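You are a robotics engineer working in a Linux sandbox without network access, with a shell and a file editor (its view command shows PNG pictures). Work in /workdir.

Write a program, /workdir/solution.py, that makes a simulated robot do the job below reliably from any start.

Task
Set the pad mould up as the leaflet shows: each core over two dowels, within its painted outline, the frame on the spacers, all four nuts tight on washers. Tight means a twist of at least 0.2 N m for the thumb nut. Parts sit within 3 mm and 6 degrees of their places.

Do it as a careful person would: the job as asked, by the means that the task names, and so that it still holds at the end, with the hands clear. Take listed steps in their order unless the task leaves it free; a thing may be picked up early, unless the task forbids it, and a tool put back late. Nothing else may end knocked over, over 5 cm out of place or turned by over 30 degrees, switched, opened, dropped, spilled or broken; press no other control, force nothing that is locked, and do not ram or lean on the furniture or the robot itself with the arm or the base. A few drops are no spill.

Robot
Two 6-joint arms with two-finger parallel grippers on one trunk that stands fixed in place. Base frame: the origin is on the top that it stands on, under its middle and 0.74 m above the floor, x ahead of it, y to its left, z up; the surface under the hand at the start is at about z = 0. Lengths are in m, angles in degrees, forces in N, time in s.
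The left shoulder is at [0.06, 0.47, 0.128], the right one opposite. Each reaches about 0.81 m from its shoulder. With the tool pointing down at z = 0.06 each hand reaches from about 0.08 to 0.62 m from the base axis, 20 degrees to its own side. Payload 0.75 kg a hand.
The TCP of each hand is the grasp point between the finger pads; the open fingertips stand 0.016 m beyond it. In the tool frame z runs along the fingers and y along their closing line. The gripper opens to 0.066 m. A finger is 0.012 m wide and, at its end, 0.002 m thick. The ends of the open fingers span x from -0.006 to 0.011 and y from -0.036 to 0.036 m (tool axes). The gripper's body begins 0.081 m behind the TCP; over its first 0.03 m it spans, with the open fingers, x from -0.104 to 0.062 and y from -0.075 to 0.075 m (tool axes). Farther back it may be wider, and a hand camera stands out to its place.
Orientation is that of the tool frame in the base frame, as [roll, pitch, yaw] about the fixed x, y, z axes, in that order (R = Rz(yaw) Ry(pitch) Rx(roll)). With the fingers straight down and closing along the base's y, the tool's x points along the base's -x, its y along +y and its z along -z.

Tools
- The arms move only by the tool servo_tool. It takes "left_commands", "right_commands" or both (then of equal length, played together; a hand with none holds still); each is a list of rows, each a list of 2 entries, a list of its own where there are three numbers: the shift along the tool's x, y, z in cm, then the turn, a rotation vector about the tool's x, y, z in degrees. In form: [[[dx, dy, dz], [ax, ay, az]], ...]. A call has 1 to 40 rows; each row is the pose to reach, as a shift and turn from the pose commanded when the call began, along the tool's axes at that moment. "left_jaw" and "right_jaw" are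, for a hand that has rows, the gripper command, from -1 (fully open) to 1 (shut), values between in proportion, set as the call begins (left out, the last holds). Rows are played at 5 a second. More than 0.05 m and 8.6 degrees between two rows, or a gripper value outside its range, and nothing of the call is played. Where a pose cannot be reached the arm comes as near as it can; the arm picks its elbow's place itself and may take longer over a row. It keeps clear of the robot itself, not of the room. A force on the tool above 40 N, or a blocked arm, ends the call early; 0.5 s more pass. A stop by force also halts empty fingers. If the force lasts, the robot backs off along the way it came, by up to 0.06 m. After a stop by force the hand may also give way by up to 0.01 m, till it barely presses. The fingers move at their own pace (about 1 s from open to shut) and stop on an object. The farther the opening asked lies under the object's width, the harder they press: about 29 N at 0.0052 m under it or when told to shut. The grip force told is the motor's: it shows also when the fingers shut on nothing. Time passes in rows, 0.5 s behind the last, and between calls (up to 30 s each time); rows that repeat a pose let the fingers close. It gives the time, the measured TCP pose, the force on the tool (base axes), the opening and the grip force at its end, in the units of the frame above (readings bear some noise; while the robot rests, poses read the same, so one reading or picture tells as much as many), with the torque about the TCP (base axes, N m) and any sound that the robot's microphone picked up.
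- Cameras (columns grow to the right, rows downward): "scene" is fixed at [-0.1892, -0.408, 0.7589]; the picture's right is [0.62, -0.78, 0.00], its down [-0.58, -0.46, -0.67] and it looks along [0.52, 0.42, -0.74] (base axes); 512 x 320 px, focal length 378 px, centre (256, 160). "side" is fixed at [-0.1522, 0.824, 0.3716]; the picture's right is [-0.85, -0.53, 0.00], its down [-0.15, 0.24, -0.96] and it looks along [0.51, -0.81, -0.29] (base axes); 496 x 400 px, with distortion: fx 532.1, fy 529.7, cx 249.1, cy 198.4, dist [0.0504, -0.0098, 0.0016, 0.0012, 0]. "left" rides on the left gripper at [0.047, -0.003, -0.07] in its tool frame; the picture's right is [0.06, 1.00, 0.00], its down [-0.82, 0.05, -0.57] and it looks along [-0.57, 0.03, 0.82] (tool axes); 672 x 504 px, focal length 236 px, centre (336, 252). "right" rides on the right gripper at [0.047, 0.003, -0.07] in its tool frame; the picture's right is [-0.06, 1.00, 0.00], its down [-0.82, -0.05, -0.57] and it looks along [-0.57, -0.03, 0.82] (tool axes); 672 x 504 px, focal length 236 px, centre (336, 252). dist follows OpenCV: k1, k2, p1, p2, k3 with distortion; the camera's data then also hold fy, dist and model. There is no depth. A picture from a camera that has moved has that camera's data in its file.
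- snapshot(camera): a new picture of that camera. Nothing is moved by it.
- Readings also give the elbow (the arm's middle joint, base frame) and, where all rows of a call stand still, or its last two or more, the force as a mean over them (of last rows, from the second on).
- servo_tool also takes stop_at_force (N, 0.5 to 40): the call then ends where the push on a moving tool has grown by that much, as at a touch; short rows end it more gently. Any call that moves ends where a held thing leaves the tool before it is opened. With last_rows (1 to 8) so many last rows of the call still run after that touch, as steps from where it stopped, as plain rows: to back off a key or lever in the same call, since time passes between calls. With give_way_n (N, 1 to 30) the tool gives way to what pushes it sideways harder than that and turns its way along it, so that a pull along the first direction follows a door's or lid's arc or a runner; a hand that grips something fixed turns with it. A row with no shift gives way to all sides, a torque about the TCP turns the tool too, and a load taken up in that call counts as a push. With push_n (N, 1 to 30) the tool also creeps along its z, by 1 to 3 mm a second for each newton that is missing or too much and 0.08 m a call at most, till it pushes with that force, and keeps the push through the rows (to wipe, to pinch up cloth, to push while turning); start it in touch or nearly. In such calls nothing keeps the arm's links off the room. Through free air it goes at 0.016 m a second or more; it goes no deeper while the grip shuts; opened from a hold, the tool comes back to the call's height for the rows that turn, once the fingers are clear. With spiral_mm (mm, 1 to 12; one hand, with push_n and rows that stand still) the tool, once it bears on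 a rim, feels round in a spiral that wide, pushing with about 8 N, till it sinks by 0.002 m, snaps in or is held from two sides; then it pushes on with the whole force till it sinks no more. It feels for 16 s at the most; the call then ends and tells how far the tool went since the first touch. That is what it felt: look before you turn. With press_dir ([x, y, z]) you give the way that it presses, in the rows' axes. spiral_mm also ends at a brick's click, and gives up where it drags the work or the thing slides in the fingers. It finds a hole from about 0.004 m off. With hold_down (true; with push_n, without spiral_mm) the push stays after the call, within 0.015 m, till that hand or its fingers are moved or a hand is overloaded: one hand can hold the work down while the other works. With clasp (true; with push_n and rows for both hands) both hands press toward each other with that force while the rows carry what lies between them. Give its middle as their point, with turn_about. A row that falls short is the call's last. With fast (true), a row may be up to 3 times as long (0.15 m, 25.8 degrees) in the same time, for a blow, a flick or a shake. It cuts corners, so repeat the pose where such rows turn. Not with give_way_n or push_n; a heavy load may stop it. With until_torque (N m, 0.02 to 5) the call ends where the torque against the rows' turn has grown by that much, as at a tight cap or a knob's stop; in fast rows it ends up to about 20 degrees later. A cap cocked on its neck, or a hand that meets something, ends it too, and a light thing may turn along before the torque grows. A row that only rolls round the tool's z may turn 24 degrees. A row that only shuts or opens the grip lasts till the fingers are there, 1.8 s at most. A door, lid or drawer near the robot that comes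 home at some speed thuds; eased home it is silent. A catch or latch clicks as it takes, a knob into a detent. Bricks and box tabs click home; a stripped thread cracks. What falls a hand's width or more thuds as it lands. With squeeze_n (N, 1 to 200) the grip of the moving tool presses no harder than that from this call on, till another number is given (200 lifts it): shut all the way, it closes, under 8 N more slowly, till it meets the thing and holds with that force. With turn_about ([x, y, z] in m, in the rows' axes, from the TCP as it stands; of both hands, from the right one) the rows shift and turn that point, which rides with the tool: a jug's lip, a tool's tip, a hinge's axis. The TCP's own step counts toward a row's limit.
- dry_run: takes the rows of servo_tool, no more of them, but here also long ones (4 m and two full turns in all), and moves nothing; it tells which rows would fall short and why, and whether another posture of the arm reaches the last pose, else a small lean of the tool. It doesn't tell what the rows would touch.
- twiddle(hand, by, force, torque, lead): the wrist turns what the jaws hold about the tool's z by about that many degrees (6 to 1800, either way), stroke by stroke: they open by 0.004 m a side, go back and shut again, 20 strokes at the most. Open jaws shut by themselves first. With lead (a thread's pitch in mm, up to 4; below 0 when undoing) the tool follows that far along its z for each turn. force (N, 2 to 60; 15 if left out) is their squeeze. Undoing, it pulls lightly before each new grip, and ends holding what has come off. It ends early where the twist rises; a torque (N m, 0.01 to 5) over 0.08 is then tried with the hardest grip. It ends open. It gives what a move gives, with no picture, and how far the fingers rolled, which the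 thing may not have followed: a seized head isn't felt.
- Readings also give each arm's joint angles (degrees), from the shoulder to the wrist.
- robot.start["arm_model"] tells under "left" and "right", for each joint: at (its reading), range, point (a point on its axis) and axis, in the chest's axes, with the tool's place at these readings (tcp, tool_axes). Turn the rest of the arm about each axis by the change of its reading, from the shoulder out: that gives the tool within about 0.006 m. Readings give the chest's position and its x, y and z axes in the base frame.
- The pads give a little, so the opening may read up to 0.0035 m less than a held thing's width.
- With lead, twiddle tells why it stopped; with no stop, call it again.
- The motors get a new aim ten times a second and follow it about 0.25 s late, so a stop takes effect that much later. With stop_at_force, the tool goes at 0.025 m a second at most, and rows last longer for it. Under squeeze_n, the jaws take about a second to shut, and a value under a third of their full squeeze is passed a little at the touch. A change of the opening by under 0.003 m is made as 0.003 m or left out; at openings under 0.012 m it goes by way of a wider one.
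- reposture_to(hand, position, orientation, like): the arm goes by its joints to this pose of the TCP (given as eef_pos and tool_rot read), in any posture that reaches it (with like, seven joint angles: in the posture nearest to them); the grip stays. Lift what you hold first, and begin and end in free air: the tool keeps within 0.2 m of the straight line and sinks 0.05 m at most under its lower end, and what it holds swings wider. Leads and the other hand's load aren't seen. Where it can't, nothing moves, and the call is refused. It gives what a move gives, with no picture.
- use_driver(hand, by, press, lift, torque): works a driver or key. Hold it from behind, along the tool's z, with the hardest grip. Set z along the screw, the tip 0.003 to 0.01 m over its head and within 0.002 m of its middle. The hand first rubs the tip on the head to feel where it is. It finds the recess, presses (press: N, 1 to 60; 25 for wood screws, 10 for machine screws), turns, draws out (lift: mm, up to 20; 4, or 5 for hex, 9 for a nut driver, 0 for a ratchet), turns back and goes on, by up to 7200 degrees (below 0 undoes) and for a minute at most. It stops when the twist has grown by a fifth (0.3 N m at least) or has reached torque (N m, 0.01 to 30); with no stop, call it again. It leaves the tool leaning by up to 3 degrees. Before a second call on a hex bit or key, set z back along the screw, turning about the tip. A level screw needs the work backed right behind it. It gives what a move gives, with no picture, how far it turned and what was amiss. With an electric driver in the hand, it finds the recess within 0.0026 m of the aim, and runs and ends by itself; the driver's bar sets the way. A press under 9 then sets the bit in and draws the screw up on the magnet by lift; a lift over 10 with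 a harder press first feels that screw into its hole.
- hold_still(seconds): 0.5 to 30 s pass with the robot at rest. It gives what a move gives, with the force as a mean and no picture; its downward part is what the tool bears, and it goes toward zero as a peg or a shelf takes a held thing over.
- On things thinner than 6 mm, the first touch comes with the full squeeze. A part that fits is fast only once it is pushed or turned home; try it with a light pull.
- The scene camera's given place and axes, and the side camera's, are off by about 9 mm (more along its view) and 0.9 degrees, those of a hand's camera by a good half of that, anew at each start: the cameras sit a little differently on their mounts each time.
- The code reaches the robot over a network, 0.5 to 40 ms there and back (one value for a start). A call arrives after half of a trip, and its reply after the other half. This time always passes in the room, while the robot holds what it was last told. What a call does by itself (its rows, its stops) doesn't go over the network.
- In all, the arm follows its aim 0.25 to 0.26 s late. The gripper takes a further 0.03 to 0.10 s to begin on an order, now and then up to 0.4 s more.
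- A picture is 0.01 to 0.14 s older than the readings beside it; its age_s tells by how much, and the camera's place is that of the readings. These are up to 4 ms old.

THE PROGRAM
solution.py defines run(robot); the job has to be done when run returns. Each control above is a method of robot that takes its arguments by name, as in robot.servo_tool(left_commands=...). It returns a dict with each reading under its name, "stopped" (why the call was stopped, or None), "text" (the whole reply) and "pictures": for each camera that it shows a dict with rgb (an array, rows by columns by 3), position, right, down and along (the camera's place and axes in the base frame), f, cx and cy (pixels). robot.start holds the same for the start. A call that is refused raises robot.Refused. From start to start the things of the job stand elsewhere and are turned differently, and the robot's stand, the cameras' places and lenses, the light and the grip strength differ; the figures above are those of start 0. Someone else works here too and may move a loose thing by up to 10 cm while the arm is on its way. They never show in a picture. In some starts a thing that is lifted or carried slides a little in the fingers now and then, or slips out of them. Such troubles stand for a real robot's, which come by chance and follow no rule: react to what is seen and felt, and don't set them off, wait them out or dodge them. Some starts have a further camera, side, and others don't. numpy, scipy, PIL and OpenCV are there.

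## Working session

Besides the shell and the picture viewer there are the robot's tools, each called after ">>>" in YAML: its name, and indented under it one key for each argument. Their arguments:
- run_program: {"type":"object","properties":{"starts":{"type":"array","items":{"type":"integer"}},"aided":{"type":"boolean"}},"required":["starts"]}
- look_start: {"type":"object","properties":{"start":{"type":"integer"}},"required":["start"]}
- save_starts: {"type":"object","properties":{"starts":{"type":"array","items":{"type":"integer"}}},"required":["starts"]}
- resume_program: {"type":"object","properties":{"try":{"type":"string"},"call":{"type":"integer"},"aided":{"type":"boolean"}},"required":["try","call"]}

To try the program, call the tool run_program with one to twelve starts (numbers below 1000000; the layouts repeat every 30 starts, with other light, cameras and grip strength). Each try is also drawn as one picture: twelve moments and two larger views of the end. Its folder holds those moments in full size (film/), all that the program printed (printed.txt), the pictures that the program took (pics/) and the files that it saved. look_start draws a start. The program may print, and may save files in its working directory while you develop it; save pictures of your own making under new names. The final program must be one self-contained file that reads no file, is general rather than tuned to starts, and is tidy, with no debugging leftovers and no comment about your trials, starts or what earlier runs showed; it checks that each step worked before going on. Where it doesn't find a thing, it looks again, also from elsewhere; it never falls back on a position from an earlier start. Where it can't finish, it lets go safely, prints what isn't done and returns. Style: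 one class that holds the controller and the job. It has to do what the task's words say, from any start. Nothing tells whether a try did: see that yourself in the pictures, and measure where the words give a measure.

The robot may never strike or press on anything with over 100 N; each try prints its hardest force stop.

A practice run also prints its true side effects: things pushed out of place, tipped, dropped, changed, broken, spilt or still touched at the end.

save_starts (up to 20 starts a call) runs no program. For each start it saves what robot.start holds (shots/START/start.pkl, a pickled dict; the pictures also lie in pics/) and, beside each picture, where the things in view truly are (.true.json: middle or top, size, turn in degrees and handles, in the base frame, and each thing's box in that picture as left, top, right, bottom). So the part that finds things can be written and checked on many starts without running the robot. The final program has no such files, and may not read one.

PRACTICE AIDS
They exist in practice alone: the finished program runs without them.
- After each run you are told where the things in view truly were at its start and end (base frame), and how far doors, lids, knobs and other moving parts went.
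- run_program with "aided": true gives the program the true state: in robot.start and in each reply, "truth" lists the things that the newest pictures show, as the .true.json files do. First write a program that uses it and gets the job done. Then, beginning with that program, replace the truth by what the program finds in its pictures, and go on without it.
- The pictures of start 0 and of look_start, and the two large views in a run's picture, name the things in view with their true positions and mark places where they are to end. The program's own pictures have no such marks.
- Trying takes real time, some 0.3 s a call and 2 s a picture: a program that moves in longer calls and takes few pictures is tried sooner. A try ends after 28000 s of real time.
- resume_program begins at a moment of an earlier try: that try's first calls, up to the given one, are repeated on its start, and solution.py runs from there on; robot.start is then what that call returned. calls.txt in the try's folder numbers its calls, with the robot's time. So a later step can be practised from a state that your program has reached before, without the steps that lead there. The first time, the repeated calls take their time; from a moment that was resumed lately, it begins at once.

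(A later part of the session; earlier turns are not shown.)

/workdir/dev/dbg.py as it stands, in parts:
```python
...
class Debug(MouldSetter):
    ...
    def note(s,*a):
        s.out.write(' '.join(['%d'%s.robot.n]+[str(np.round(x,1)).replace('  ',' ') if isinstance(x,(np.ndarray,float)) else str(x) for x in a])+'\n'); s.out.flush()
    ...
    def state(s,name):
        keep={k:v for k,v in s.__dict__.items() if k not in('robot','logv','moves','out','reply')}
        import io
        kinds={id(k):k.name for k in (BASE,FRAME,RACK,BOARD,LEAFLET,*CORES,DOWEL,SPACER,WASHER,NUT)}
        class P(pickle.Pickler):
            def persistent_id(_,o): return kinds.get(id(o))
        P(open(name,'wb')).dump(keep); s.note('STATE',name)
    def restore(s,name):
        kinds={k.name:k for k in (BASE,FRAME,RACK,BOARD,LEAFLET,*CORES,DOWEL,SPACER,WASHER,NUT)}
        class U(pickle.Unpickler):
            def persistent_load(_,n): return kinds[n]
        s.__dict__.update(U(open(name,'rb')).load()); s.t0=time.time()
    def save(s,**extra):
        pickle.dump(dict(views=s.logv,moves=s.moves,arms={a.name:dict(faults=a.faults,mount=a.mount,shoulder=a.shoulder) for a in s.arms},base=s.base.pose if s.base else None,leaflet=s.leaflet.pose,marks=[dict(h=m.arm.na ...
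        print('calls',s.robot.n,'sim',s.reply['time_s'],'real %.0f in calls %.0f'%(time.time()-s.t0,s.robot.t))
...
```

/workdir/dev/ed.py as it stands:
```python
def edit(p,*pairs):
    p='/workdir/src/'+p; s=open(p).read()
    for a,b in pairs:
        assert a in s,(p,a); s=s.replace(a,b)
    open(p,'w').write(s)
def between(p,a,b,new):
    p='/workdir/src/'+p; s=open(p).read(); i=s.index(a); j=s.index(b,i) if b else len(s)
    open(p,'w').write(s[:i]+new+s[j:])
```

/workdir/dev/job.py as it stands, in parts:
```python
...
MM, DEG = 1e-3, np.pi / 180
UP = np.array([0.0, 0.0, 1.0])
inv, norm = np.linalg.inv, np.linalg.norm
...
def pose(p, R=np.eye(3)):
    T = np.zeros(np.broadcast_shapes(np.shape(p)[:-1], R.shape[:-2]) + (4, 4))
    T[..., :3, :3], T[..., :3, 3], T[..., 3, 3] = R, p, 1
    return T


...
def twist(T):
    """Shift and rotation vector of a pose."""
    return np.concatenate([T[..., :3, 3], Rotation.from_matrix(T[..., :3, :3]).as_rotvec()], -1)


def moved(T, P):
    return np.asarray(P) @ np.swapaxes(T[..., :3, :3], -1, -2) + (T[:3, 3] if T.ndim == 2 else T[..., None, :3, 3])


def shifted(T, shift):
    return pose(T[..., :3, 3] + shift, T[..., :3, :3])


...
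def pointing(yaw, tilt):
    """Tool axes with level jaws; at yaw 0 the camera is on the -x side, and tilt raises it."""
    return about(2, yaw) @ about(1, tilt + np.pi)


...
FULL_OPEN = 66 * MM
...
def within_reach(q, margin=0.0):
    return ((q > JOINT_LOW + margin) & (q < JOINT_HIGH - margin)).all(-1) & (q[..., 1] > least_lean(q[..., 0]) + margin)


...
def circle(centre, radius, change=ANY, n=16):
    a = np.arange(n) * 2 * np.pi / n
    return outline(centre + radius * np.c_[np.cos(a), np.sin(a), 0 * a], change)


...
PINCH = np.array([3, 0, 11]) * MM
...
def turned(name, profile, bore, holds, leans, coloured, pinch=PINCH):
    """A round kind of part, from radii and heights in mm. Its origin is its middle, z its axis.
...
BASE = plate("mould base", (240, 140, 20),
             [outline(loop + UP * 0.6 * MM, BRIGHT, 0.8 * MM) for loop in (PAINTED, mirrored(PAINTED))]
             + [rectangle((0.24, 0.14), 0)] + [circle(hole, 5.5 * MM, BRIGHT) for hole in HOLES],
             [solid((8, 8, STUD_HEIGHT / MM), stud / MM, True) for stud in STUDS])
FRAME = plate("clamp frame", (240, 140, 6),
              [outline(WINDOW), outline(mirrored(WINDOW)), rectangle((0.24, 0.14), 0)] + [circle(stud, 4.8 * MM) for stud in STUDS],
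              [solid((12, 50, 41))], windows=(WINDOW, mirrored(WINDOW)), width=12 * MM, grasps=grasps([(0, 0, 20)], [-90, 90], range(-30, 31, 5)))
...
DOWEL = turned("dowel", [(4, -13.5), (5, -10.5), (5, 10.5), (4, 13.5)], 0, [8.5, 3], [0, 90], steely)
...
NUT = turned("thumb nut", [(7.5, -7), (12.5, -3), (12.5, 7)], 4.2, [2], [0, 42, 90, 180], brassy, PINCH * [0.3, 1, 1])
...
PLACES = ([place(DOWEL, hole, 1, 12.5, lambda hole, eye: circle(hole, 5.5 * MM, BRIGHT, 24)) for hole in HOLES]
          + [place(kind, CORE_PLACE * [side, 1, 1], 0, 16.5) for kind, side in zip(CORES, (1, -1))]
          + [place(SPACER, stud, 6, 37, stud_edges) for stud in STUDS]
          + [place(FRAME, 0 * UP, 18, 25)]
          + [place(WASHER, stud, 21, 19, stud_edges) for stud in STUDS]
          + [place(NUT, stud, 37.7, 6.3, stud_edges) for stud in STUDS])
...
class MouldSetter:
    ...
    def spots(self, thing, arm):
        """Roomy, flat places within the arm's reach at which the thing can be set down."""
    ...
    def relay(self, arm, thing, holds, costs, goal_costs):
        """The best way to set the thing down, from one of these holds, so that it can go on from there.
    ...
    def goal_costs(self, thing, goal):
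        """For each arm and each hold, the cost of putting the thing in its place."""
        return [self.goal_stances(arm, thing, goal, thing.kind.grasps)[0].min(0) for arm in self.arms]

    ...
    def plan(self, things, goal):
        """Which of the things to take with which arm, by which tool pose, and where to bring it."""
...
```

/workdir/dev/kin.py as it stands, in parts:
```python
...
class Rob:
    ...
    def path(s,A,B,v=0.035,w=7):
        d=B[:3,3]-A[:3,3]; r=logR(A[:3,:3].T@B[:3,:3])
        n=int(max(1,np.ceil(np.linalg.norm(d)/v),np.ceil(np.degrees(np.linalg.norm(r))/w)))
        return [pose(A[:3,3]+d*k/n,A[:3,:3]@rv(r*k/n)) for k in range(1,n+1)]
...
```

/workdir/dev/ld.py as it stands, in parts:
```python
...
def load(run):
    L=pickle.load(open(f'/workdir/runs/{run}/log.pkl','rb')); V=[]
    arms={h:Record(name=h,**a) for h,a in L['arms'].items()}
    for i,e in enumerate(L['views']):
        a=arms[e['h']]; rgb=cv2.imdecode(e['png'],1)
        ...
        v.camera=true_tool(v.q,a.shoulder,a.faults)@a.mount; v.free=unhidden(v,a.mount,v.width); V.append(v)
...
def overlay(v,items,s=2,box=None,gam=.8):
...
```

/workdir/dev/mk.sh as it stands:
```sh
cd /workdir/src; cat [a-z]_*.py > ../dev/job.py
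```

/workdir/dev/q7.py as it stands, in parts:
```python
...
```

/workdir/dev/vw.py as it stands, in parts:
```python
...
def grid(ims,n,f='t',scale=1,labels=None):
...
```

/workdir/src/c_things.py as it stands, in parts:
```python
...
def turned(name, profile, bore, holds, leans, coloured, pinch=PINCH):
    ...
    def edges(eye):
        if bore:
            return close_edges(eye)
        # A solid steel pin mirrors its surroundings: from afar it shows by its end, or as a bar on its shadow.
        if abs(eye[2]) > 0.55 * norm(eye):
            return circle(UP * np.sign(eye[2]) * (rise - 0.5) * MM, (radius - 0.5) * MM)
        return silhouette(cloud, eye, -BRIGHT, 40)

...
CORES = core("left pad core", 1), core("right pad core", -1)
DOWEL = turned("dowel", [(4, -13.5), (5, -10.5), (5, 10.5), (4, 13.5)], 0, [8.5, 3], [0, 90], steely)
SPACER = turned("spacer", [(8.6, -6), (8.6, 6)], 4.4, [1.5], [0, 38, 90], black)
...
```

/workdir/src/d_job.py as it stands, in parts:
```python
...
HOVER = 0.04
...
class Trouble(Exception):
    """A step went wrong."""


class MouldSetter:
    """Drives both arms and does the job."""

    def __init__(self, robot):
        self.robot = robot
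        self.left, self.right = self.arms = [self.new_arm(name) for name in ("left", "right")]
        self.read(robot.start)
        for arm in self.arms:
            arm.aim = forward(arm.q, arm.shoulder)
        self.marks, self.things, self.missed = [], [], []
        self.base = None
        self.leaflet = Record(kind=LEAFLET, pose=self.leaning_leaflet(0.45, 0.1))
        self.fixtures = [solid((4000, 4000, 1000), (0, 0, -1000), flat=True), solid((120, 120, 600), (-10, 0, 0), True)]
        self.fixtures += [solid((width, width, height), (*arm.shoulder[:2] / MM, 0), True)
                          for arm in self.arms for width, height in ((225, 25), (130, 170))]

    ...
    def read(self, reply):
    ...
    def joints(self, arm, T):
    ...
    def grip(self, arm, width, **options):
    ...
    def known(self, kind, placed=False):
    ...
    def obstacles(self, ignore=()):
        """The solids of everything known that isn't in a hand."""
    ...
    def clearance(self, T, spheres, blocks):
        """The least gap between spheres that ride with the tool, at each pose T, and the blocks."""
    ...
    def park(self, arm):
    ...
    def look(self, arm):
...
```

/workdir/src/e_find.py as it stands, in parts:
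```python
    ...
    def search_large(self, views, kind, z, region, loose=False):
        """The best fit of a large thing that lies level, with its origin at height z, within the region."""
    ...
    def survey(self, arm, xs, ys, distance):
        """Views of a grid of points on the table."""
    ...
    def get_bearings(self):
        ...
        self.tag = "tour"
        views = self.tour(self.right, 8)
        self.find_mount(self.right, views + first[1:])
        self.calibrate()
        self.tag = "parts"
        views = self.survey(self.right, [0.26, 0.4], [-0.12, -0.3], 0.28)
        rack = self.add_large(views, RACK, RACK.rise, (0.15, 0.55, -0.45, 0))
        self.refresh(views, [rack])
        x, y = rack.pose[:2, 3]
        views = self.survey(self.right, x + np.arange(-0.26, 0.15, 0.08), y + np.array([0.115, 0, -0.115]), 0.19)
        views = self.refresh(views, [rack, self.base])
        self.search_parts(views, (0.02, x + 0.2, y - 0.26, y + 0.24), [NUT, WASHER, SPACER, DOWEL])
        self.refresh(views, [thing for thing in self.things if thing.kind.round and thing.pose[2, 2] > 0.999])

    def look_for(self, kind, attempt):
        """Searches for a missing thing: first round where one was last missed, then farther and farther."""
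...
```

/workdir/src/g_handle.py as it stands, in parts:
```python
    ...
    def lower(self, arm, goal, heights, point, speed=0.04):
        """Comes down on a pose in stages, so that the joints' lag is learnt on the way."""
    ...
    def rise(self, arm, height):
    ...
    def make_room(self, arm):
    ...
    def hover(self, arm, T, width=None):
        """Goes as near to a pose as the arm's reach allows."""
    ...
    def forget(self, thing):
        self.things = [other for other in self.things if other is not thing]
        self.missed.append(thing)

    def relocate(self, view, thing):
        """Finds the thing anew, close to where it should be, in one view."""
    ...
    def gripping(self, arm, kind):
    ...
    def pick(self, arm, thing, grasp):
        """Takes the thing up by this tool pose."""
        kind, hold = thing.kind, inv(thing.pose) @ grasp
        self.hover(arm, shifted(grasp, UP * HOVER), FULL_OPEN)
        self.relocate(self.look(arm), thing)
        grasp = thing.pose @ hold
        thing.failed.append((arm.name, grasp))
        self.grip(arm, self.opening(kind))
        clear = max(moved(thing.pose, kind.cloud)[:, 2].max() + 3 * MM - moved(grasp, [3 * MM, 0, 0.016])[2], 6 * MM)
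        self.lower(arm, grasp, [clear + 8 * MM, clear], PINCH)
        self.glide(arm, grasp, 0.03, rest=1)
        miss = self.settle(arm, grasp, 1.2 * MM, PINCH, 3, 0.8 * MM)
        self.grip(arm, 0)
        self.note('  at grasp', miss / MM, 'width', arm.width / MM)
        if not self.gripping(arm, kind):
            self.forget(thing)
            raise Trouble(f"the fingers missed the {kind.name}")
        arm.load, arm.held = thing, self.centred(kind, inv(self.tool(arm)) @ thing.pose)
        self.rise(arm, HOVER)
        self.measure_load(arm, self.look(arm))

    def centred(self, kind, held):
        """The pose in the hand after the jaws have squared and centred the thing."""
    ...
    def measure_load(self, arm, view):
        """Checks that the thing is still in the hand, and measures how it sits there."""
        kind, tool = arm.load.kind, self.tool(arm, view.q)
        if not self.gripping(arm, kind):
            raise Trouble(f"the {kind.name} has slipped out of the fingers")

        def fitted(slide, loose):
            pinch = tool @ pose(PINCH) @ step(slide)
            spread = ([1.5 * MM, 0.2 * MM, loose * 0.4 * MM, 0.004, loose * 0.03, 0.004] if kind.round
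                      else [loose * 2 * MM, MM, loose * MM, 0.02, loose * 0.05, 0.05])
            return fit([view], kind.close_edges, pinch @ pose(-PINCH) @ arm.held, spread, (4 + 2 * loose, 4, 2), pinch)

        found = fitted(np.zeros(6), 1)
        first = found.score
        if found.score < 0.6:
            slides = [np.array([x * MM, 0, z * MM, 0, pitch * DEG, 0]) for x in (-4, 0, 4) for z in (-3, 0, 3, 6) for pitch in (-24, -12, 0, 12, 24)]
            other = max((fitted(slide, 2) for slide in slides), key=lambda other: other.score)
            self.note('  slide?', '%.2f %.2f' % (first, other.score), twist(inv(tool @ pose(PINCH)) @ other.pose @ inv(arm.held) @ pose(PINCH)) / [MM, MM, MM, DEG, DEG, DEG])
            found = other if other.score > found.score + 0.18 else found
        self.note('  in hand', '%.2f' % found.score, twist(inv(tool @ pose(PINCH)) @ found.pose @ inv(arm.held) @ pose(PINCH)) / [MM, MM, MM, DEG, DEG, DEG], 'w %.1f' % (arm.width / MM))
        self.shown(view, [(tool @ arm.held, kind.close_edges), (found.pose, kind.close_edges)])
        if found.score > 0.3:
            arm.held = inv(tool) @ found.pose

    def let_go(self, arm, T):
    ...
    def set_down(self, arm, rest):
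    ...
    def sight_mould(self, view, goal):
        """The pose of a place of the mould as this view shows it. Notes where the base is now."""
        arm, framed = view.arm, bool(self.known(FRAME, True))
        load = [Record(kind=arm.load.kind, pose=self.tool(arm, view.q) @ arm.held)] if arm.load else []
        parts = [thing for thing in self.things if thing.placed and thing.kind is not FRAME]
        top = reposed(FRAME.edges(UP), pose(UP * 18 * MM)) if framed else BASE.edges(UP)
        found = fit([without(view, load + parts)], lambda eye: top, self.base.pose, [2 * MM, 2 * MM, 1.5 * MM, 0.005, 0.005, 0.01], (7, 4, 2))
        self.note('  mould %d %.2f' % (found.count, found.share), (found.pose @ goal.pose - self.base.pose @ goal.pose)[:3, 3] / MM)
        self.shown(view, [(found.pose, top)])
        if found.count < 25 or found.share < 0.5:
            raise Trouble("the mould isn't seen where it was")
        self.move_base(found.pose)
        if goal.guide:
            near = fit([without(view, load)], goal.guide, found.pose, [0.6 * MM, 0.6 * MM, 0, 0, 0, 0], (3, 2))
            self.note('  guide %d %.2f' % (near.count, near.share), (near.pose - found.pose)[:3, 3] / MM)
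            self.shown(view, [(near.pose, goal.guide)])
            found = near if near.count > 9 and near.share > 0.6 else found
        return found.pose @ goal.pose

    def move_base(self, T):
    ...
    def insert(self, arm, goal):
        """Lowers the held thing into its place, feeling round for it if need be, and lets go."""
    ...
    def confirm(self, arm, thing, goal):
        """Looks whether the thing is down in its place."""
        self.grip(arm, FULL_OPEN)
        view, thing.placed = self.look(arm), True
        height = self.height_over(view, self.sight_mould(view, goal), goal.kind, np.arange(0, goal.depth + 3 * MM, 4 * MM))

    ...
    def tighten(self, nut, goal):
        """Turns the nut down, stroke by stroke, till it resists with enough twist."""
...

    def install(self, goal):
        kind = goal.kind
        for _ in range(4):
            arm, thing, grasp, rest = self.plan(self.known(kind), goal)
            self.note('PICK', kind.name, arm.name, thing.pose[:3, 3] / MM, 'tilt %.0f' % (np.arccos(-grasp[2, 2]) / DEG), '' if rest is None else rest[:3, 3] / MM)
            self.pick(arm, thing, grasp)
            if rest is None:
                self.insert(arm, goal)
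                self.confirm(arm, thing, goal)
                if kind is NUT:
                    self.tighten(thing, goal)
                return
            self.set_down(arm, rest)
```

View /workdir/v/t.png

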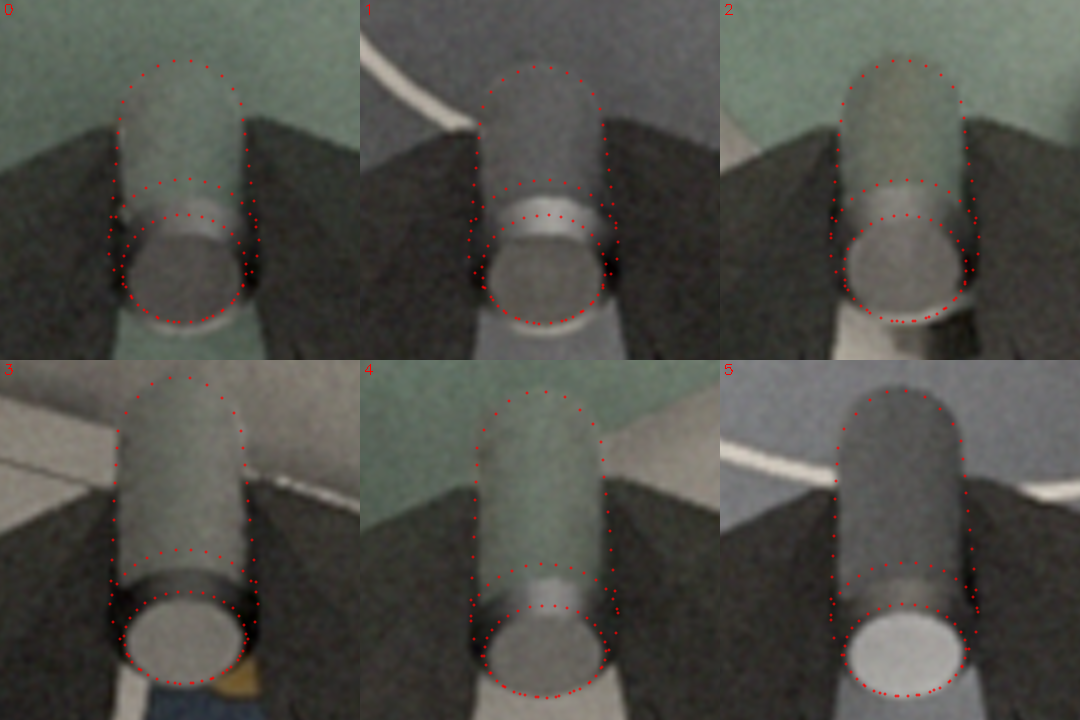

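```bash
cd /workdir/dev; cat > q8.py <<'E'
from ld import *
import itertools
items=[]
for run in ('020_start5','021_start5','021_start1'):
    try: L,V=load(run)
    except Exception as e: print(e); continue
    held=None
    for v,e in zip(V,L['views']):
        if 'items' not in e or not .007<v.width<.0105: held=None; continue
        tool=v.camera@inv(v.arm.mount)
        if held is None: held=inv(tool)@e['items'][0][0]
        items.append((v,tool,held))
print(len(items))
for r,re,c in itertools.product((4.7,4.85,5),(3.4,3.6,3.8),(1.2,1.6,2.2)):
    K=turned('d',[(re,-13.5),(r,c-13.5),(r,13.5-c),(re,13.5)],0,[8.5],[0],steely); S=[];D=[]
    for v,tool,held in items:
        pinch=tool@pose(PINCH); f=fit([v],K.close_edges,tool@held,[1.5*MM,.2*MM,.8*MM,.004,.03,.004],(6,4,2),pinch)
        S.append(f.score); D.append((twist(inv(pinch)@f.pose@inv(held)@pose(PINCH))/[MM,MM,MM,DEG,DEG,DEG])[[0,2,4]])
    print(r,re,c,'%.3f'%np.mean(S),np.mean(D,0),np.std(D,0))
E
python3 q8.py
```

```text
[Errno 2] No such file or directory: '/workdir/runs/021_start1/log.pkl'
18
4.7 3.4 1.2 0.456 [-0.52 -0.48  0.54] [0.63 0.21 0.35]
4.7 3.4 1.6 0.514 [-0.49 -0.5   0.51] [0.63 0.22 0.8 ]
4.7 3.4 2.2 0.571 [-0.4  -0.59  0.82] [0.64 0.32 1.12]
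4.7 3.6 1.2 0.512 [-0.49 -0.33  0.88] [0.64 0.28 0.33]
4.7 3.6 1.6 0.562 [-0.45 -0.37  0.97] [0.61 0.32 0.53]
4.7 3.6 2.2 0.647 [-0.48 -0.33  1.3 ] [0.58 0.38 0.86]
4.7 3.8 1.2 0.554 [-0.5  -0.23  0.96] [0.68 0.19 0.76]
4.7 3.8 1.6 0.565 [-0.47 -0.28  1.19] [0.63 0.23 0.68]
4.7 3.8 2.2 0.586 [-0.53 -0.17  1.55] [0.63 0.31 0.74]
4.85 3.4 1.2 0.510 [-0.54 -0.46  0.31] [0.62 0.16 0.18]
4.85 3.4 1.6 0.553 [-0.41 -0.43  0.36] [0.63 0.23 0.62]
4.85 3.4 2.2 0.590 [-0.52 -0.46  0.91] [0.64 0.35 0.96]
4.85 3.6 1.2 0.535 [-0.54 -0.26  0.65] [0.64 0.22 0.28]
4.85 3.6 1.6 0.595 [-0.48 -0.33  0.83] [0.58 0.35 0.3 ]
4.85 3.6 2.2 0.662 [-0.59 -0.2   1.24] [0.58 0.4  0.8 ]
4.85 3.8 1.2 0.549 [-0.59 -0.12  0.75] [0.66 0.18 0.57]
4.85 3.8 1.6 0.590 [-0.54 -0.21  1.01] [0.61 0.32 0.46]
4.85 3.8 2.2 0.609 [-0.58 -0.12  1.52] [0.67 0.3  0.71]
5 3.4 1.2 0.598 [-0.6  -0.38  0.  ] [0.63 0.17 0.18]
5 3.4 1.6 0.581 [-0.48 -0.42  0.26] [0.59 0.27 0.29]
5 3.4 2.2 0.548 [-0.64 -0.31  0.9 ] [0.67 0.28 0.74]
5 3.6 1.2 0.566 [-0.63 -0.16  0.37] [0.63 0.18 0.23]
5 3.6 1.6 0.622 [-0.59 -0.23  0.65] [0.57 0.35 0.23]
5 3.6 2.2 0.618 [-0.67 -0.14  1.07] [0.57 0.38 0.61]
5 3.8 1.2 0.521 [-0.66 -0.03  0.38] [0.63 0.2  0.43]
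5 3.8 1.6 0.580 [-0.65 -0.07  0.79] [0.61 0.31 0.39]
5 3.8 2.2 0.597 [-0.66 -0.07  1.36] [0.66 0.31 0.75]
```

```bash
cd /workdir/dev; python3 - <<'E'
from ed import *
edit('c_things.py',('[(4, -13.5), (5, -10.5), (5, 10.5), (4, 13.5)]','[(3.6, -13.5), (4.92, -11.6), (4.92, 11.6), (3.6, 13.5)]'),
('return circle(UP * np.sign(eye[2]) * (rise - 0.5) * MM, (radius - 0.5) * MM)','return circle(UP * np.sign(eye[2]) * (rise - 0.5) * MM, (radius - 0.42) * MM)'))
E
cd ..; sh dev/mk.sh; grep -h "seated" runs/020_start5/notes.txt runs/021*/notes.txt; cd dev; python3 q7.py 020_start5 021_start5; python3 - <<'E'
from ld import *
L,V=load('020_start5')
ims=[]
for i in (3,7,11,15,27,31,35,39):
    v=V[i]; e=L['views'][i]; T=e['items'][-1][0]
    ims.append(overlay(v,[],4,(T[:3,3]+UP*.005,32)))
grid(ims,4,'t')
E
```

```text
28   seated dowel 0.28 [ 0.2 0.2 -2.7 -0.1 0.4 0. ]
61   seated dowel 0.31 [ 0.1 0.1 -2.  0.2 0.4 0. ]
99   seated dowel 0.19 [-0.2 -0.2 -1.7 0. -0.2 -0. ]
128   seated dowel 0.19 [-0.  0.3 -1.5 -0.3 -0.  0. ]
163   seated left pad core 0.64 [ 0. -0.7 -1.5 0. -0.1 -0.4]
186   seated right pad core 0.78 [ 0.5 -0.5 -1.8 0.  0.1 0. ]
224   seated spacer 0.40 [ 0.1 0.2 -0.6 -0.1 -0.2 -0. ]
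253   seated spacer 0.52 [-0.1 0.5 3.7 -0.2 0.3 0. ]
288   seated spacer 0.44 [-0.2 0.3 0.4 -0.1 0.4 0. ]
333   seated spacer 0.54 [ 0.6 -0.1 0.8 -0. -0.3 -0. ]
134   seated dowel 0.42 [ 0.2 0.2 4.1 -0.4 0.3 0. ]
166   seated dowel 0.32 [-0.1 0.3 -1.3 -0.4 0. -0. ]
217   seated dowel 0.23 [-0.1 -0. -0.9 0.1 -0.1 -0. ]
267   seated dowel 0.24 [-0.1 0.1 -1.4 0.2 -0.5 -0. ]
294   seated left pad core 0.32 [ 0.5 0.4 1.  0.  0. -0.8]
326   seated right pad core 0.84 [ 0.8 -0.1 -1.3 -0.  0.1 -0.1]
371   seated spacer 0.37 [ 0.2 0.3 -0.3 0.4 -0.3 0. ]
020 11 dowel 0.60 22 [-1.1 -0.   1. ] | 0.63 24 [-1.3  0.4  1.4]
020 13 dowel 0.75 28 [-1.1 -0.   1.2] | 0.76 28 [-1.1  0.   1.5]
020 41 dowel 0.63 24 [-0.8  0.   1. ] | 0.64 24 [-0.8  0.1  1.1]
020 43 dowel 0.68 26 [-0.8  0.   1.2] | 0.69 26 [-0.8  0.1  1.6]
020 71 dowel 0.27 11 [0.5 0.  0.4] | 0.64 26 [-2.2 -0.  -0.7]
020 73 dowel 0.43 17 [-0.1  0.1 -3.3] | 0.88 35 [-0.5 -2.6  0.5]
020 110 dowel 0.56 23 [-1.4 -0.1 -0.1] | 0.64 25 [ 0.1 -2.6  0.6]
020 112 dowel 0.84 35 [-1.1 -0.3  1.6] | 0.89 38 [-0.9 -0.7  1.7]
020 202 spacer 0.31 11 [ 0.4  0.  -0.1] | 0.56 20 [-0.6  2.8  0.2]
020 204 spacer 0.36 13 [ 0.4  0.1 -0.1] | 0.62 22 [-1.   2.7  9.9]
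020 239 spacer 0.77 24 [-0.   0.2 -0.5] | 0.80 25 [-0.2  0.5 -0.3]
020 241 spacer 0.70 22 [-0.   0.1 -0.3] | 0.73 24 [-0.1  0.4 -0.5]
020 268 spacer 0.72 25 [-0.4 -0.1  0.5] | 0.74 26 [-0.4 -0.2  0.8]
020 270 spacer 0.90 32 [-0.4 -0.   0.3] | 0.90 32 [-0.4 -0.1  0.4]
020 304 spacer 0.34 11 [-0.4  0.1 -0.6] | 0.58 19 [-1.4  2.5  0.6]
020 306 spacer 0.35 11 [-0.3  0.1 -0.9] | 0.60 20 [-1.4  2.5  0.4]
021 115 dowel 0.49 17 [-0.1 -0.1 -0.5] | 0.53 18 [ 0.2 -0.5  0.3]
021 117 dowel 0.65 23 [0.2 0.1 1.4] | 0.70 25 [0.1 0.5 1.8]
021 119 dowel 0.68 24 [0.2 0.  1.3] | 0.83 29 [ 1.6 -3.2  0.3]
021 121 dowel 0.62 22 [0.2 0.1 1.4] | 0.68 24 [0.  0.5 1.7]
021 145 dowel 0.48 19 [-0.6 -0.1  1.1] | 0.74 28 [ 0.8 -3.2  0.2]
021 147 dowel 0.57 22 [-0.5  0.1  0.8] | 0.62 24 [-2.   2.8  1.9]
021 183 dowel 0.19 8 [-0.8 -0.  -0.3] | 0.62 26 [-1.7 -0.1  1.1]
021 185 dowel 0.28 11 [-0.7 -0.  -0.6] | 0.83 35 [-0.2 -2.5  0.5]
021 231 dowel 0.62 25 [-0.5 -0.1  0.5] | 0.64 26 [-0.3 -0.3  1.3]
021 233 dowel 0.90 37 [-0.2 -0.2  1.7] | 0.93 38 [-0.1 -0.4  1.7]
021 340 spacer 0.39 14 [ 0.2 -0.2  0.5] | 0.57 21 [-0.  -0.6  9.4]
021 342 spacer 0.41 15 [ 0.2 -0.2  0.3] | 0.57 21 [-0.1 -0.5 10. ]
```

View /workdir/v/t.png

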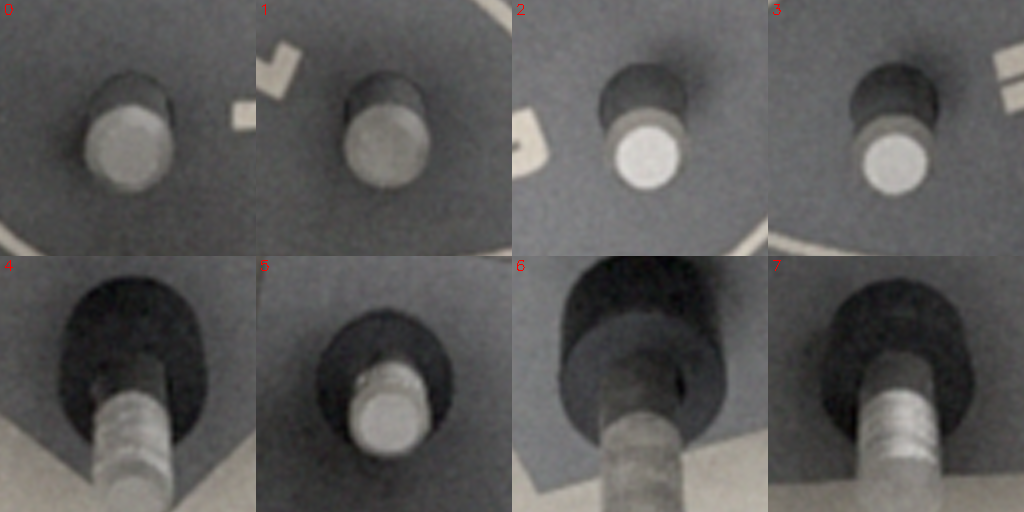

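```bash
cd /workdir/dev; python3 - <<'E'
from ed import *
edit('g_handle.py',
('''        self.rise(arm, HOVER)
        self.measure_load(arm, self.look(arm))
''','''        self.measure_load(arm, self.look(arm))
        self.rise(arm, HOVER)
'''),
('''            slides = [np.array([x * MM, 0, z * MM, 0, pitch * DEG, 0]) for x in (-4, 0, 4) for z in (-3, 0, 3, 6) for pitch in (-24, -12, 0, 12, 24)]
            other = max((fitted(slide, 2) for slide in slides), key=lambda other: other.score)
''','''            slides = [np.array([x * MM, 0, z * MM, 0, pitch * DEG, 0]) for x in (-4, 0, 4) for z in (-3, 0, 3, 6) for pitch in (-24, -12, 0, 12, 24)]
            if kind is DOWEL:
                slides = [np.array([x * MM, 0, 0, 0, 0, 0]) for x in (-3, -1.5, 1.5, 3)]
            other = max((fitted(slide, 1 if kind is DOWEL else 2) for slide in slides), key=lambda other: other.score)
'''),
('''        self.things = [other for other in self.things if other is not thing]
        self.missed.append(thing)
''','''        self.things = [other for other in self.things if other is not thing]
        self.missed.append(thing)
        self.astray.append(thing.kind)
'''),
('''            raise Trouble("the mould isn't seen where it was")
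''','''            self.astray.append(BASE)
            raise Trouble("the mould isn't seen where it was")
'''),
('''        view, thing.placed = self.look(arm), True
''','''        view, thing.placed, self.filled[id(goal)] = self.look(arm), True, thing
'''))
between('g_handle.py','    def install(self, goal):',None,'''    def put_aside(self, arm, goal):
        """Sets the held thing down, to be taken anew."""
        thing, hold = arm.load, inv(arm.held)[None]
        rest = self.relay(arm, thing, hold, np.zeros(1), self.goal_costs(thing, goal))[2]
        if rest is not None:
            return self.set_down(arm, rest)
        yaw, tilt = np.array(np.meshgrid(np.arange(0, 360, 15), np.arange(-30, 31, 10))).reshape(2, -1) * DEG
        axes, spheres, blocks, options = pointing(yaw, tilt), self.spheres(arm), self.obstacles(), []
        for spot in self.spots(thing, arm):
            T = pose(spot - axes @ arm.held[:3, 3], axes)
            T = shifted(T, UP * (spot[2] + 2 * MM - (moved(T, spheres[:, :3])[..., 2] - spheres[:, 3]).min(1))[:, None])
            good = within_reach(self.joints(arm, T), 3 * DEG) & (self.clearance(T, spheres, blocks) > MM)
            options += [(abs(lean) - 2 * (one @ arm.held)[2, 2], one) for lean, one in zip(tilt[good], T[good])]
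        if not options:
            raise Trouble(f"there is no room to set the {thing.kind.name} down")
        T = min(options, key=lambda option: option[0])[1]
        self.hover(arm, shifted(T, UP * HOVER))
        self.lower(arm, T, [0.012, 0], PINCH)
        self.forget(thing)
        self.let_go(arm, T @ arm.held)

    def free_hands(self):
        """After a step that went wrong: notes what has been lost, and lifts the hands clear."""
        for arm in self.arms:
            if arm.load and not self.gripping(arm, arm.load.kind):
                thing, arm.load = arm.load, None
                thing.pose = self.tool(arm) @ arm.held
                self.forget(thing)
            if self.clearance(self.tool(arm)[None], self.spheres(arm), self.obstacles())[0] < 0.012:
                if not arm.load:
                    self.grip(arm, min(arm.width + 9 * MM, FULL_OPEN))
                self.rise(arm, HOVER)

    def find_mould(self):
        """Finds the mould anew after it has been moved."""
        kind, z = (FRAME, 18 * MM) if self.known(FRAME, True) else (BASE, 0)
        middle = self.base.pose[:3, 3]
        for arm in sorted(self.arms, key=lambda arm: arm.load is not None):
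            self.make_room(arm)
            if not arm.load:
                self.grip(arm, FULL_OPEN)
            views = self.survey(arm, middle[0] + np.array([-0.05, 0.05]), middle[1] + np.array([-0.05, 0.05]), 0.27)
            found = views and self.search_large(views, kind, middle[2] + z, np.repeat(middle[:2], 2) + np.array([-1, 1, -1, 1]) * 0.13)
            if found:
                self.note('MOULD', (found.pose - self.base.pose)[:3, 3] / MM)
                return self.move_base(found.pose)
        raise Trouble("the mould can't be found")

    def take_stock(self, kind):
        """Looks for what has gone astray, and for a thing of this kind if none is known."""
        while self.astray:
            if self.astray[-1] is BASE:
                self.find_mould()
            elif any(arm.load for arm in self.arms):
                return
            else:
                self.look_for(self.astray[-1], 0)
            self.astray.pop()
        for attempt in range(1, 4):
            if not self.known(kind):
                self.look_for(kind, attempt)
        if not self.known(kind):
            raise Stuck(f"no {kind.name} can be found")

    def install(self, goal):
        """Fills a place of the mould, trying again after whatever goes wrong."""
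        kind, tries = goal.kind, 0
        for _ in range(16):
            try:
                self.free_hands()
                if id(goal) in self.filled:
                    return self.tighten(self.filled[id(goal)], goal) if kind is NUT else None
                self.take_stock(kind)
                arm = next((arm for arm in self.arms if arm.load), None)
                if arm is None:
                    arm, thing, grasp, rest = self.plan(self.known(kind), goal)
                    self.note('PICK', kind.name, arm.name, thing.pose[:3, 3] / MM, 'tilt %.0f' % (np.arccos(-grasp[2, 2]) / DEG), '' if rest is None else rest[:3, 3] / MM)
                    tries = 0
                    self.pick(arm, thing, grasp)
                    if rest is not None:
                        self.set_down(arm, rest)
                        continue
                tries += 1
                if tries > 2:
                    self.put_aside(arm, goal)
                else:
                    thing = arm.load
                    self.insert(arm, goal)
                    self.confirm(arm, thing, goal)
            except Trouble as trouble:
                self.note('TROUBLE', trouble)
                print(f"Trying again: {trouble}.")
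        raise Stuck(f"a {kind.name} couldn't be put in")
''')
edit('d_job.py',('''    """A step went wrong."""
''','''    """A step went wrong."""


class Stuck(Exception):
    """The job can't go on."""
'''),('self.marks, self.things, self.missed = [], [], []','self.marks, self.things, self.missed, self.astray, self.filled = [], [], [], [], {}'))
edit('e_find.py',('''        x, y = rack.pose[:2, 3]
''','''        x, y = rack.pose[:2, 3] if rack else (0.36, -0.22)
'''))
s=open('dbg.py').read()
s=s.replace("keep={k:v for k,v in s.__dict__.items() if k not in('robot','logv','moves','out','reply')}","keep={k:v for k,v in s.__dict__.items() if k not in('robot','logv','moves','out','reply')}; keep['filled']={i:s.filled[id(g)] for i,g in enumerate(PLACES) if id(g) in s.filled}")
s=s.replace("s.__dict__.update(U(open(name,'rb')).load()); s.t0=time.time()","s.astray=[]; s.filled={}; s.__dict__.update(U(open(name,'rb')).load()); s.t0=time.time(); s.filled={id(PLACES[i]):t for i,t in s.filled.items()}")
open('dbg.py','w').write(s)
E
cd ..; sh dev/mk.sh; cat > solution.py <<'E'
import sys; sys.path.insert(0,'/workdir/dev')
from dbg import *
def run(robot):
    J=Debug(robot)
    try:
        J.tag='tour'; J.get_bearings(); J.state('s0.pkl'); J.tag='job'
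        for k,goal in enumerate(PLACES):
            J.install(goal); J.state('p%d.pkl'%k)
        for a in J.arms: J.park(a)
    except (Trouble,Stuck) as t: J.note('END',t); print(t)
    finally: J.save()
E
nproc; free -g | head -2
```

```text
2
               total        used        free      shared  buff/cache   available
Mem:               3           0           3           0           0           3
```

>>> run_program:
  starts: [2,3,4]
  aided: true

```text
start 2: the program ran to its end; ended at 1790 s after 974 calls; force stops 0; side effects: none; picture: runs/022_start2/film.png
truly, at the start (base frame, m): mould base middle [0.251, 0.097, 0.029], turned -87.0 degrees; left pad core middle [0.286, 0.319, 0.026], turned 175.0 degrees; right pad core middle [0.277, 0.476, 0.026], turned 13.0 degrees; clamp frame middle [0.407, 0.395, 0.032], turned -90.0 degrees; dowel pin middle [0.393, -0.232, 0.022], turned 86.0 degrees; spacer sleeve middle [0.373, -0.099, 0.014], turned 10.0 degrees; thick washer middle [0.331, -0.118, 0.018], turned 91.0 degrees; dowel pin middle [0.415, -0.163, 0.022], turned -154.0 degrees; spacer sleeve middle [0.44, -0.24, 0.014], turned 54.0 degrees; thick washer middle [0.333, -0.172, 0.018], turned 91.0 degrees; dowel pin middle [0.365, -0.229, 0.022], turned -171.0 degrees; spacer sleeve middle [0.469, -0.204, 0.014], turned 96.0 degrees; thick washer middle [0.334, -0.226, 0.018], turned 91.0 degrees; dowel pin middle [0.494, -0.087, 0.022], turned -156.0 degrees; spacer sleeve middle [0.482, -0.135, 0.014], turned -28.0 degrees; thick washer middle [0.335, -0.28, 0.018], turned 91.0 degrees
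truly, at the end (base frame, m): mould base middle [0.254, 0.095, 0.029], turned -84.0 degrees; left pad core middle [0.249, 0.143, 0.038], turned -84.0 degrees; right pad core middle [0.258, 0.048, 0.038], turned -85.0 degrees; clamp frame middle [0.254, 0.095, 0.055], turned -84.0 degrees; dowel pin middle [0.282, 0.051, 0.021], turned 83.0 degrees; spacer sleeve middle [0.195, 0.192, 0.026], turned -78.0 degrees; thick washer middle [0.195, 0.192, 0.04], turned -108.0 degrees; dowel pin middle [0.232, 0.139, 0.021], turned -92.0 degrees; spacer sleeve middle [0.313, -0.002, 0.026], turned -8.0 degrees; thick washer middle [0.294, 0.202, 0.04], turned 103.0 degrees; dowel pin middle [0.24, 0.049, 0.021], turned 153.0 degrees; spacer sleeve middle [0.214, -0.011, 0.026], turned -16.0 degrees; thick washer middle [0.214, -0.011, 0.04], turned 7.0 degrees; dowel pin middle [0.273, 0.145, 0.021], turned -107.0 degrees; spacer sleeve middle [0.294, 0.202, 0.026], turned 85.0 degrees; thick washer middle [0.313, -0.002, 0.04], turned 37.0 degrees
669 servo_tool STOPPED stopped in row 20 (left hand): the held thing left the tool; the commanded pose is now the measured one
755 servo_tool STOPPED stopped in row 19 (right hand): the held thing left the tool; the commanded pose is now the measured one
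864 servo_tool STOPPED stopped in row 19 (left hand): the held thing left the tool; the commanded pose is now the measured one
967 servo_tool STOPPED stopped in row 18 (left hand): the held thing left the tool; the commanded pose is now the measured one
calls 974 sim 1789.8 real 1326 in calls 1258

start 3: the program ran to its end; ended at 486 s after 335 calls; force stops 0; side effects: none; picture: runs/022_start3/film.png
truly, at the start (base frame, m): mould base middle [0.277, 0.097, 0.029], turned -40.0 degrees; left pad core middle [0.202, 0.317, 0.026], turned -32.0 degrees; right pad core middle [0.221, 0.454, 0.026], turned 0.0 degrees; clamp frame middle [0.359, 0.386, 0.032], turned -90.0 degrees; dowel pin middle [0.191, -0.056, 0.005], turned 178.0 degrees; spacer sleeve middle [0.33, -0.083, 0.014], turned 80.0 degrees; thick washer middle [0.273, -0.099, 0.018], turned 90.0 degrees; dowel pin middle [0.376, -0.23, 0.022], turned 168.0 degrees; spacer sleeve middle [0.366, -0.299, 0.006], turned -69.0 degrees; thick washer middle [0.273, -0.153, 0.018], turned 90.0 degrees; dowel pin middle [0.32, -0.194, 0.022], turned 104.0 degrees; spacer sleeve middle [0.318, -0.156, 0.014], turned 54.0 degrees; thick washer middle [0.273, -0.207, 0.018], turned 90.0 degrees; dowel pin middle [0.436, -0.18, 0.022], turned -87.0 degrees; spacer sleeve middle [0.427, -0.262, 0.014], turned 7.0 degrees; thick washer middle [0.273, -0.261, 0.018], turned 90.0 degrees
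truly, at the end (base frame, m): mould base middle [0.277, 0.097, 0.029], turned -40.0 degrees; left pad core middle [0.202, 0.317, 0.026], turned -32.0 degrees; right pad core middle [0.221, 0.454, 0.026], turned 0.0 degrees; clamp frame middle [0.359, 0.386, 0.032], turned -90.0 degrees; dowel pin middle [0.3, 0.054, 0.021], turned -1.0 degrees; spacer sleeve middle [0.33, -0.083, 0.014], turned 80.0 degrees; thick washer middle [0.273, -0.099, 0.018], turned 90.0 degrees; dowel pin middle [0.231, 0.112, 0.021], turned -137.0 degrees; spacer sleeve middle [0.366, -0.299, 0.006], turned -69.0 degrees; thick washer middle [0.273, -0.153, 0.018], turned 90.0 degrees; dowel pin middle [0.328, 0.086, 0.021], turned 82.0 degrees; spacer sleeve middle [0.318, -0.156, 0.014], turned 54.0 degrees; thick washer middle [0.273, -0.207, 0.018], turned 90.0 degrees; dowel pin middle [0.256, 0.146, 0.021], turned -46.0 degrees; spacer sleeve middle [0.427, -0.262, 0.014], turned 7.0 degrees; thick washer middle [0.273, -0.261, 0.018], turned 90.0 degrees
Trying again: the fingers missed the dowel.
Trying again: the dowel isn't where it was.
Trying again: the left pad core isn't where it was.
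Trying again: no hand can bring a left pad core to its place.
Trying again: no hand can bring a left pad core to its place.
Trying again: no hand can bring a left pad core to its place.
Trying again: no hand can bring a left pad core to its place.
Trying again: no hand can bring a left pad core to its place.
Trying again: no hand can bring a left pad core to its place.
Trying again: no hand can bring a left pad core to its place.
Trying again: no hand can bring a left pad core to its place.
Trying again: no hand can bring a left pad core to its place.
Trying again: no hand can bring a left pad core to its place.
Trying again: no hand can bring a left pad core to its place.
Trying again: no hand can bring a left pad core to its place.
Trying again: no hand can bring a left pad core to its place.
Trying again: no hand can bring a left pad core to its place.
Trying again: no hand can bring a left pad core to its place.
a left pad core couldn't be put in
calls 335 sim 486.4 real 280 in calls 232

start 4: the program ran to its end; ended at 343 s after 235 calls; force stops 0; side effects: none; picture: runs/022_start4/film.png
truly, at the start (base frame, m): mould base middle [0.297, 0.099, 0.029], turned -74.0 degrees; left pad core middle [0.219, 0.327, 0.026], turned -180.0 degrees; right pad core middle [0.24, 0.468, 0.026], turned 179.0 degrees; clamp frame middle [0.357, 0.395, 0.032], turned -90.0 degrees; dowel pin middle [0.394, -0.273, 0.022], turned 93.0 degrees; spacer sleeve middle [0.391, -0.061, 0.008], turned 1.0 degrees; thick washer middle [0.273, -0.099, 0.018], turned 90.0 degrees; dowel pin middle [0.229, -0.074, 0.022], turned 46.0 degrees; spacer sleeve middle [0.337, -0.153, 0.014], turned 90.0 degrees; thick washer middle [0.273, -0.153, 0.018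], turned 90.0 degrees; dowel pin middle [0.371, -0.246, 0.022], turned -49.0 degrees; spacer sleeve middle [0.314, -0.236, 0.014], turned -30.0 degrees; thick washer middle [0.273, -0.207, 0.018], turned 90.0 degrees; dowel pin middle [0.352, -0.297, 0.014], turned 58.0 degrees; spacer sleeve middle [0.424, -0.285, 0.014], turned -143.0 degrees; thick washer middle [0.273, -0.261, 0.018], turned 90.0 degrees
truly, at the end (base frame, m): mould base middle [0.297, 0.099, 0.029], turned -74.0 degrees; left pad core middle [0.219, 0.327, 0.026], turned -180.0 degrees; right pad core middle [0.24, 0.468, 0.026], turned 179.0 degrees; clamp frame middle [0.357, 0.395, 0.032], turned -90.0 degrees; dowel pin middle [0.291, 0.051, 0.021], turned 28.0 degrees; spacer sleeve middle [0.391, -0.061, 0.008], turned 1.0 degrees; thick washer middle [0.273, -0.099, 0.018], turned 90.0 degrees; dowel pin middle [0.307, 0.151, 0.021], turned 56.0 degrees; spacer sleeve middle [0.337, -0.153, 0.014], turned 90.0 degrees; thick washer middle [0.273, -0.153, 0.018], turned 90.0 degrees; dowel pin middle [0.332, 0.06, 0.021], turned 2.0 degrees; spacer sleeve middle [0.314, -0.236, 0.014], turned -30.0 degrees; thick washer middle [0.273, -0.207, 0.018], turned 90.0 degrees; dowel pin middle [0.267, 0.138, 0.021], turned 106.0 degrees; spacer sleeve middle [0.424, -0.285, 0.014], turned -143.0 degrees; thick washer middle [0.273, -0.261, 0.018], turned 90.0 degrees
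Trying again: no hand can bring a left pad core to its place.
Trying again: no hand can bring a left pad core to its place.
Trying again: no hand can bring a left pad core to its place.
Trying again: no hand can bring a left pad core to its place.
Trying again: no hand can bring a left pad core to its place.
Trying again: no hand can bring a left pad core to its place.
Trying again: no hand can bring a left pad core to its place.
Trying again: no hand can bring a left pad core to its place.
Trying again: no hand can bring a left pad core to its place.
Trying again: no hand can bring a left pad core to its place.
Trying again: no hand can bring a left pad core to its place.
Trying again: no hand can bring a left pad core to its place.
Trying again: no hand can bring a left pad core to its place.
Trying again: no hand can bring a left pad core to its place.
Trying again: no hand can bring a left pad core to its place.
Trying again: no hand can bring a left pad core to its place.
a left pad core couldn't be put in
calls 235 sim 342.5 real 210 in calls 169
```

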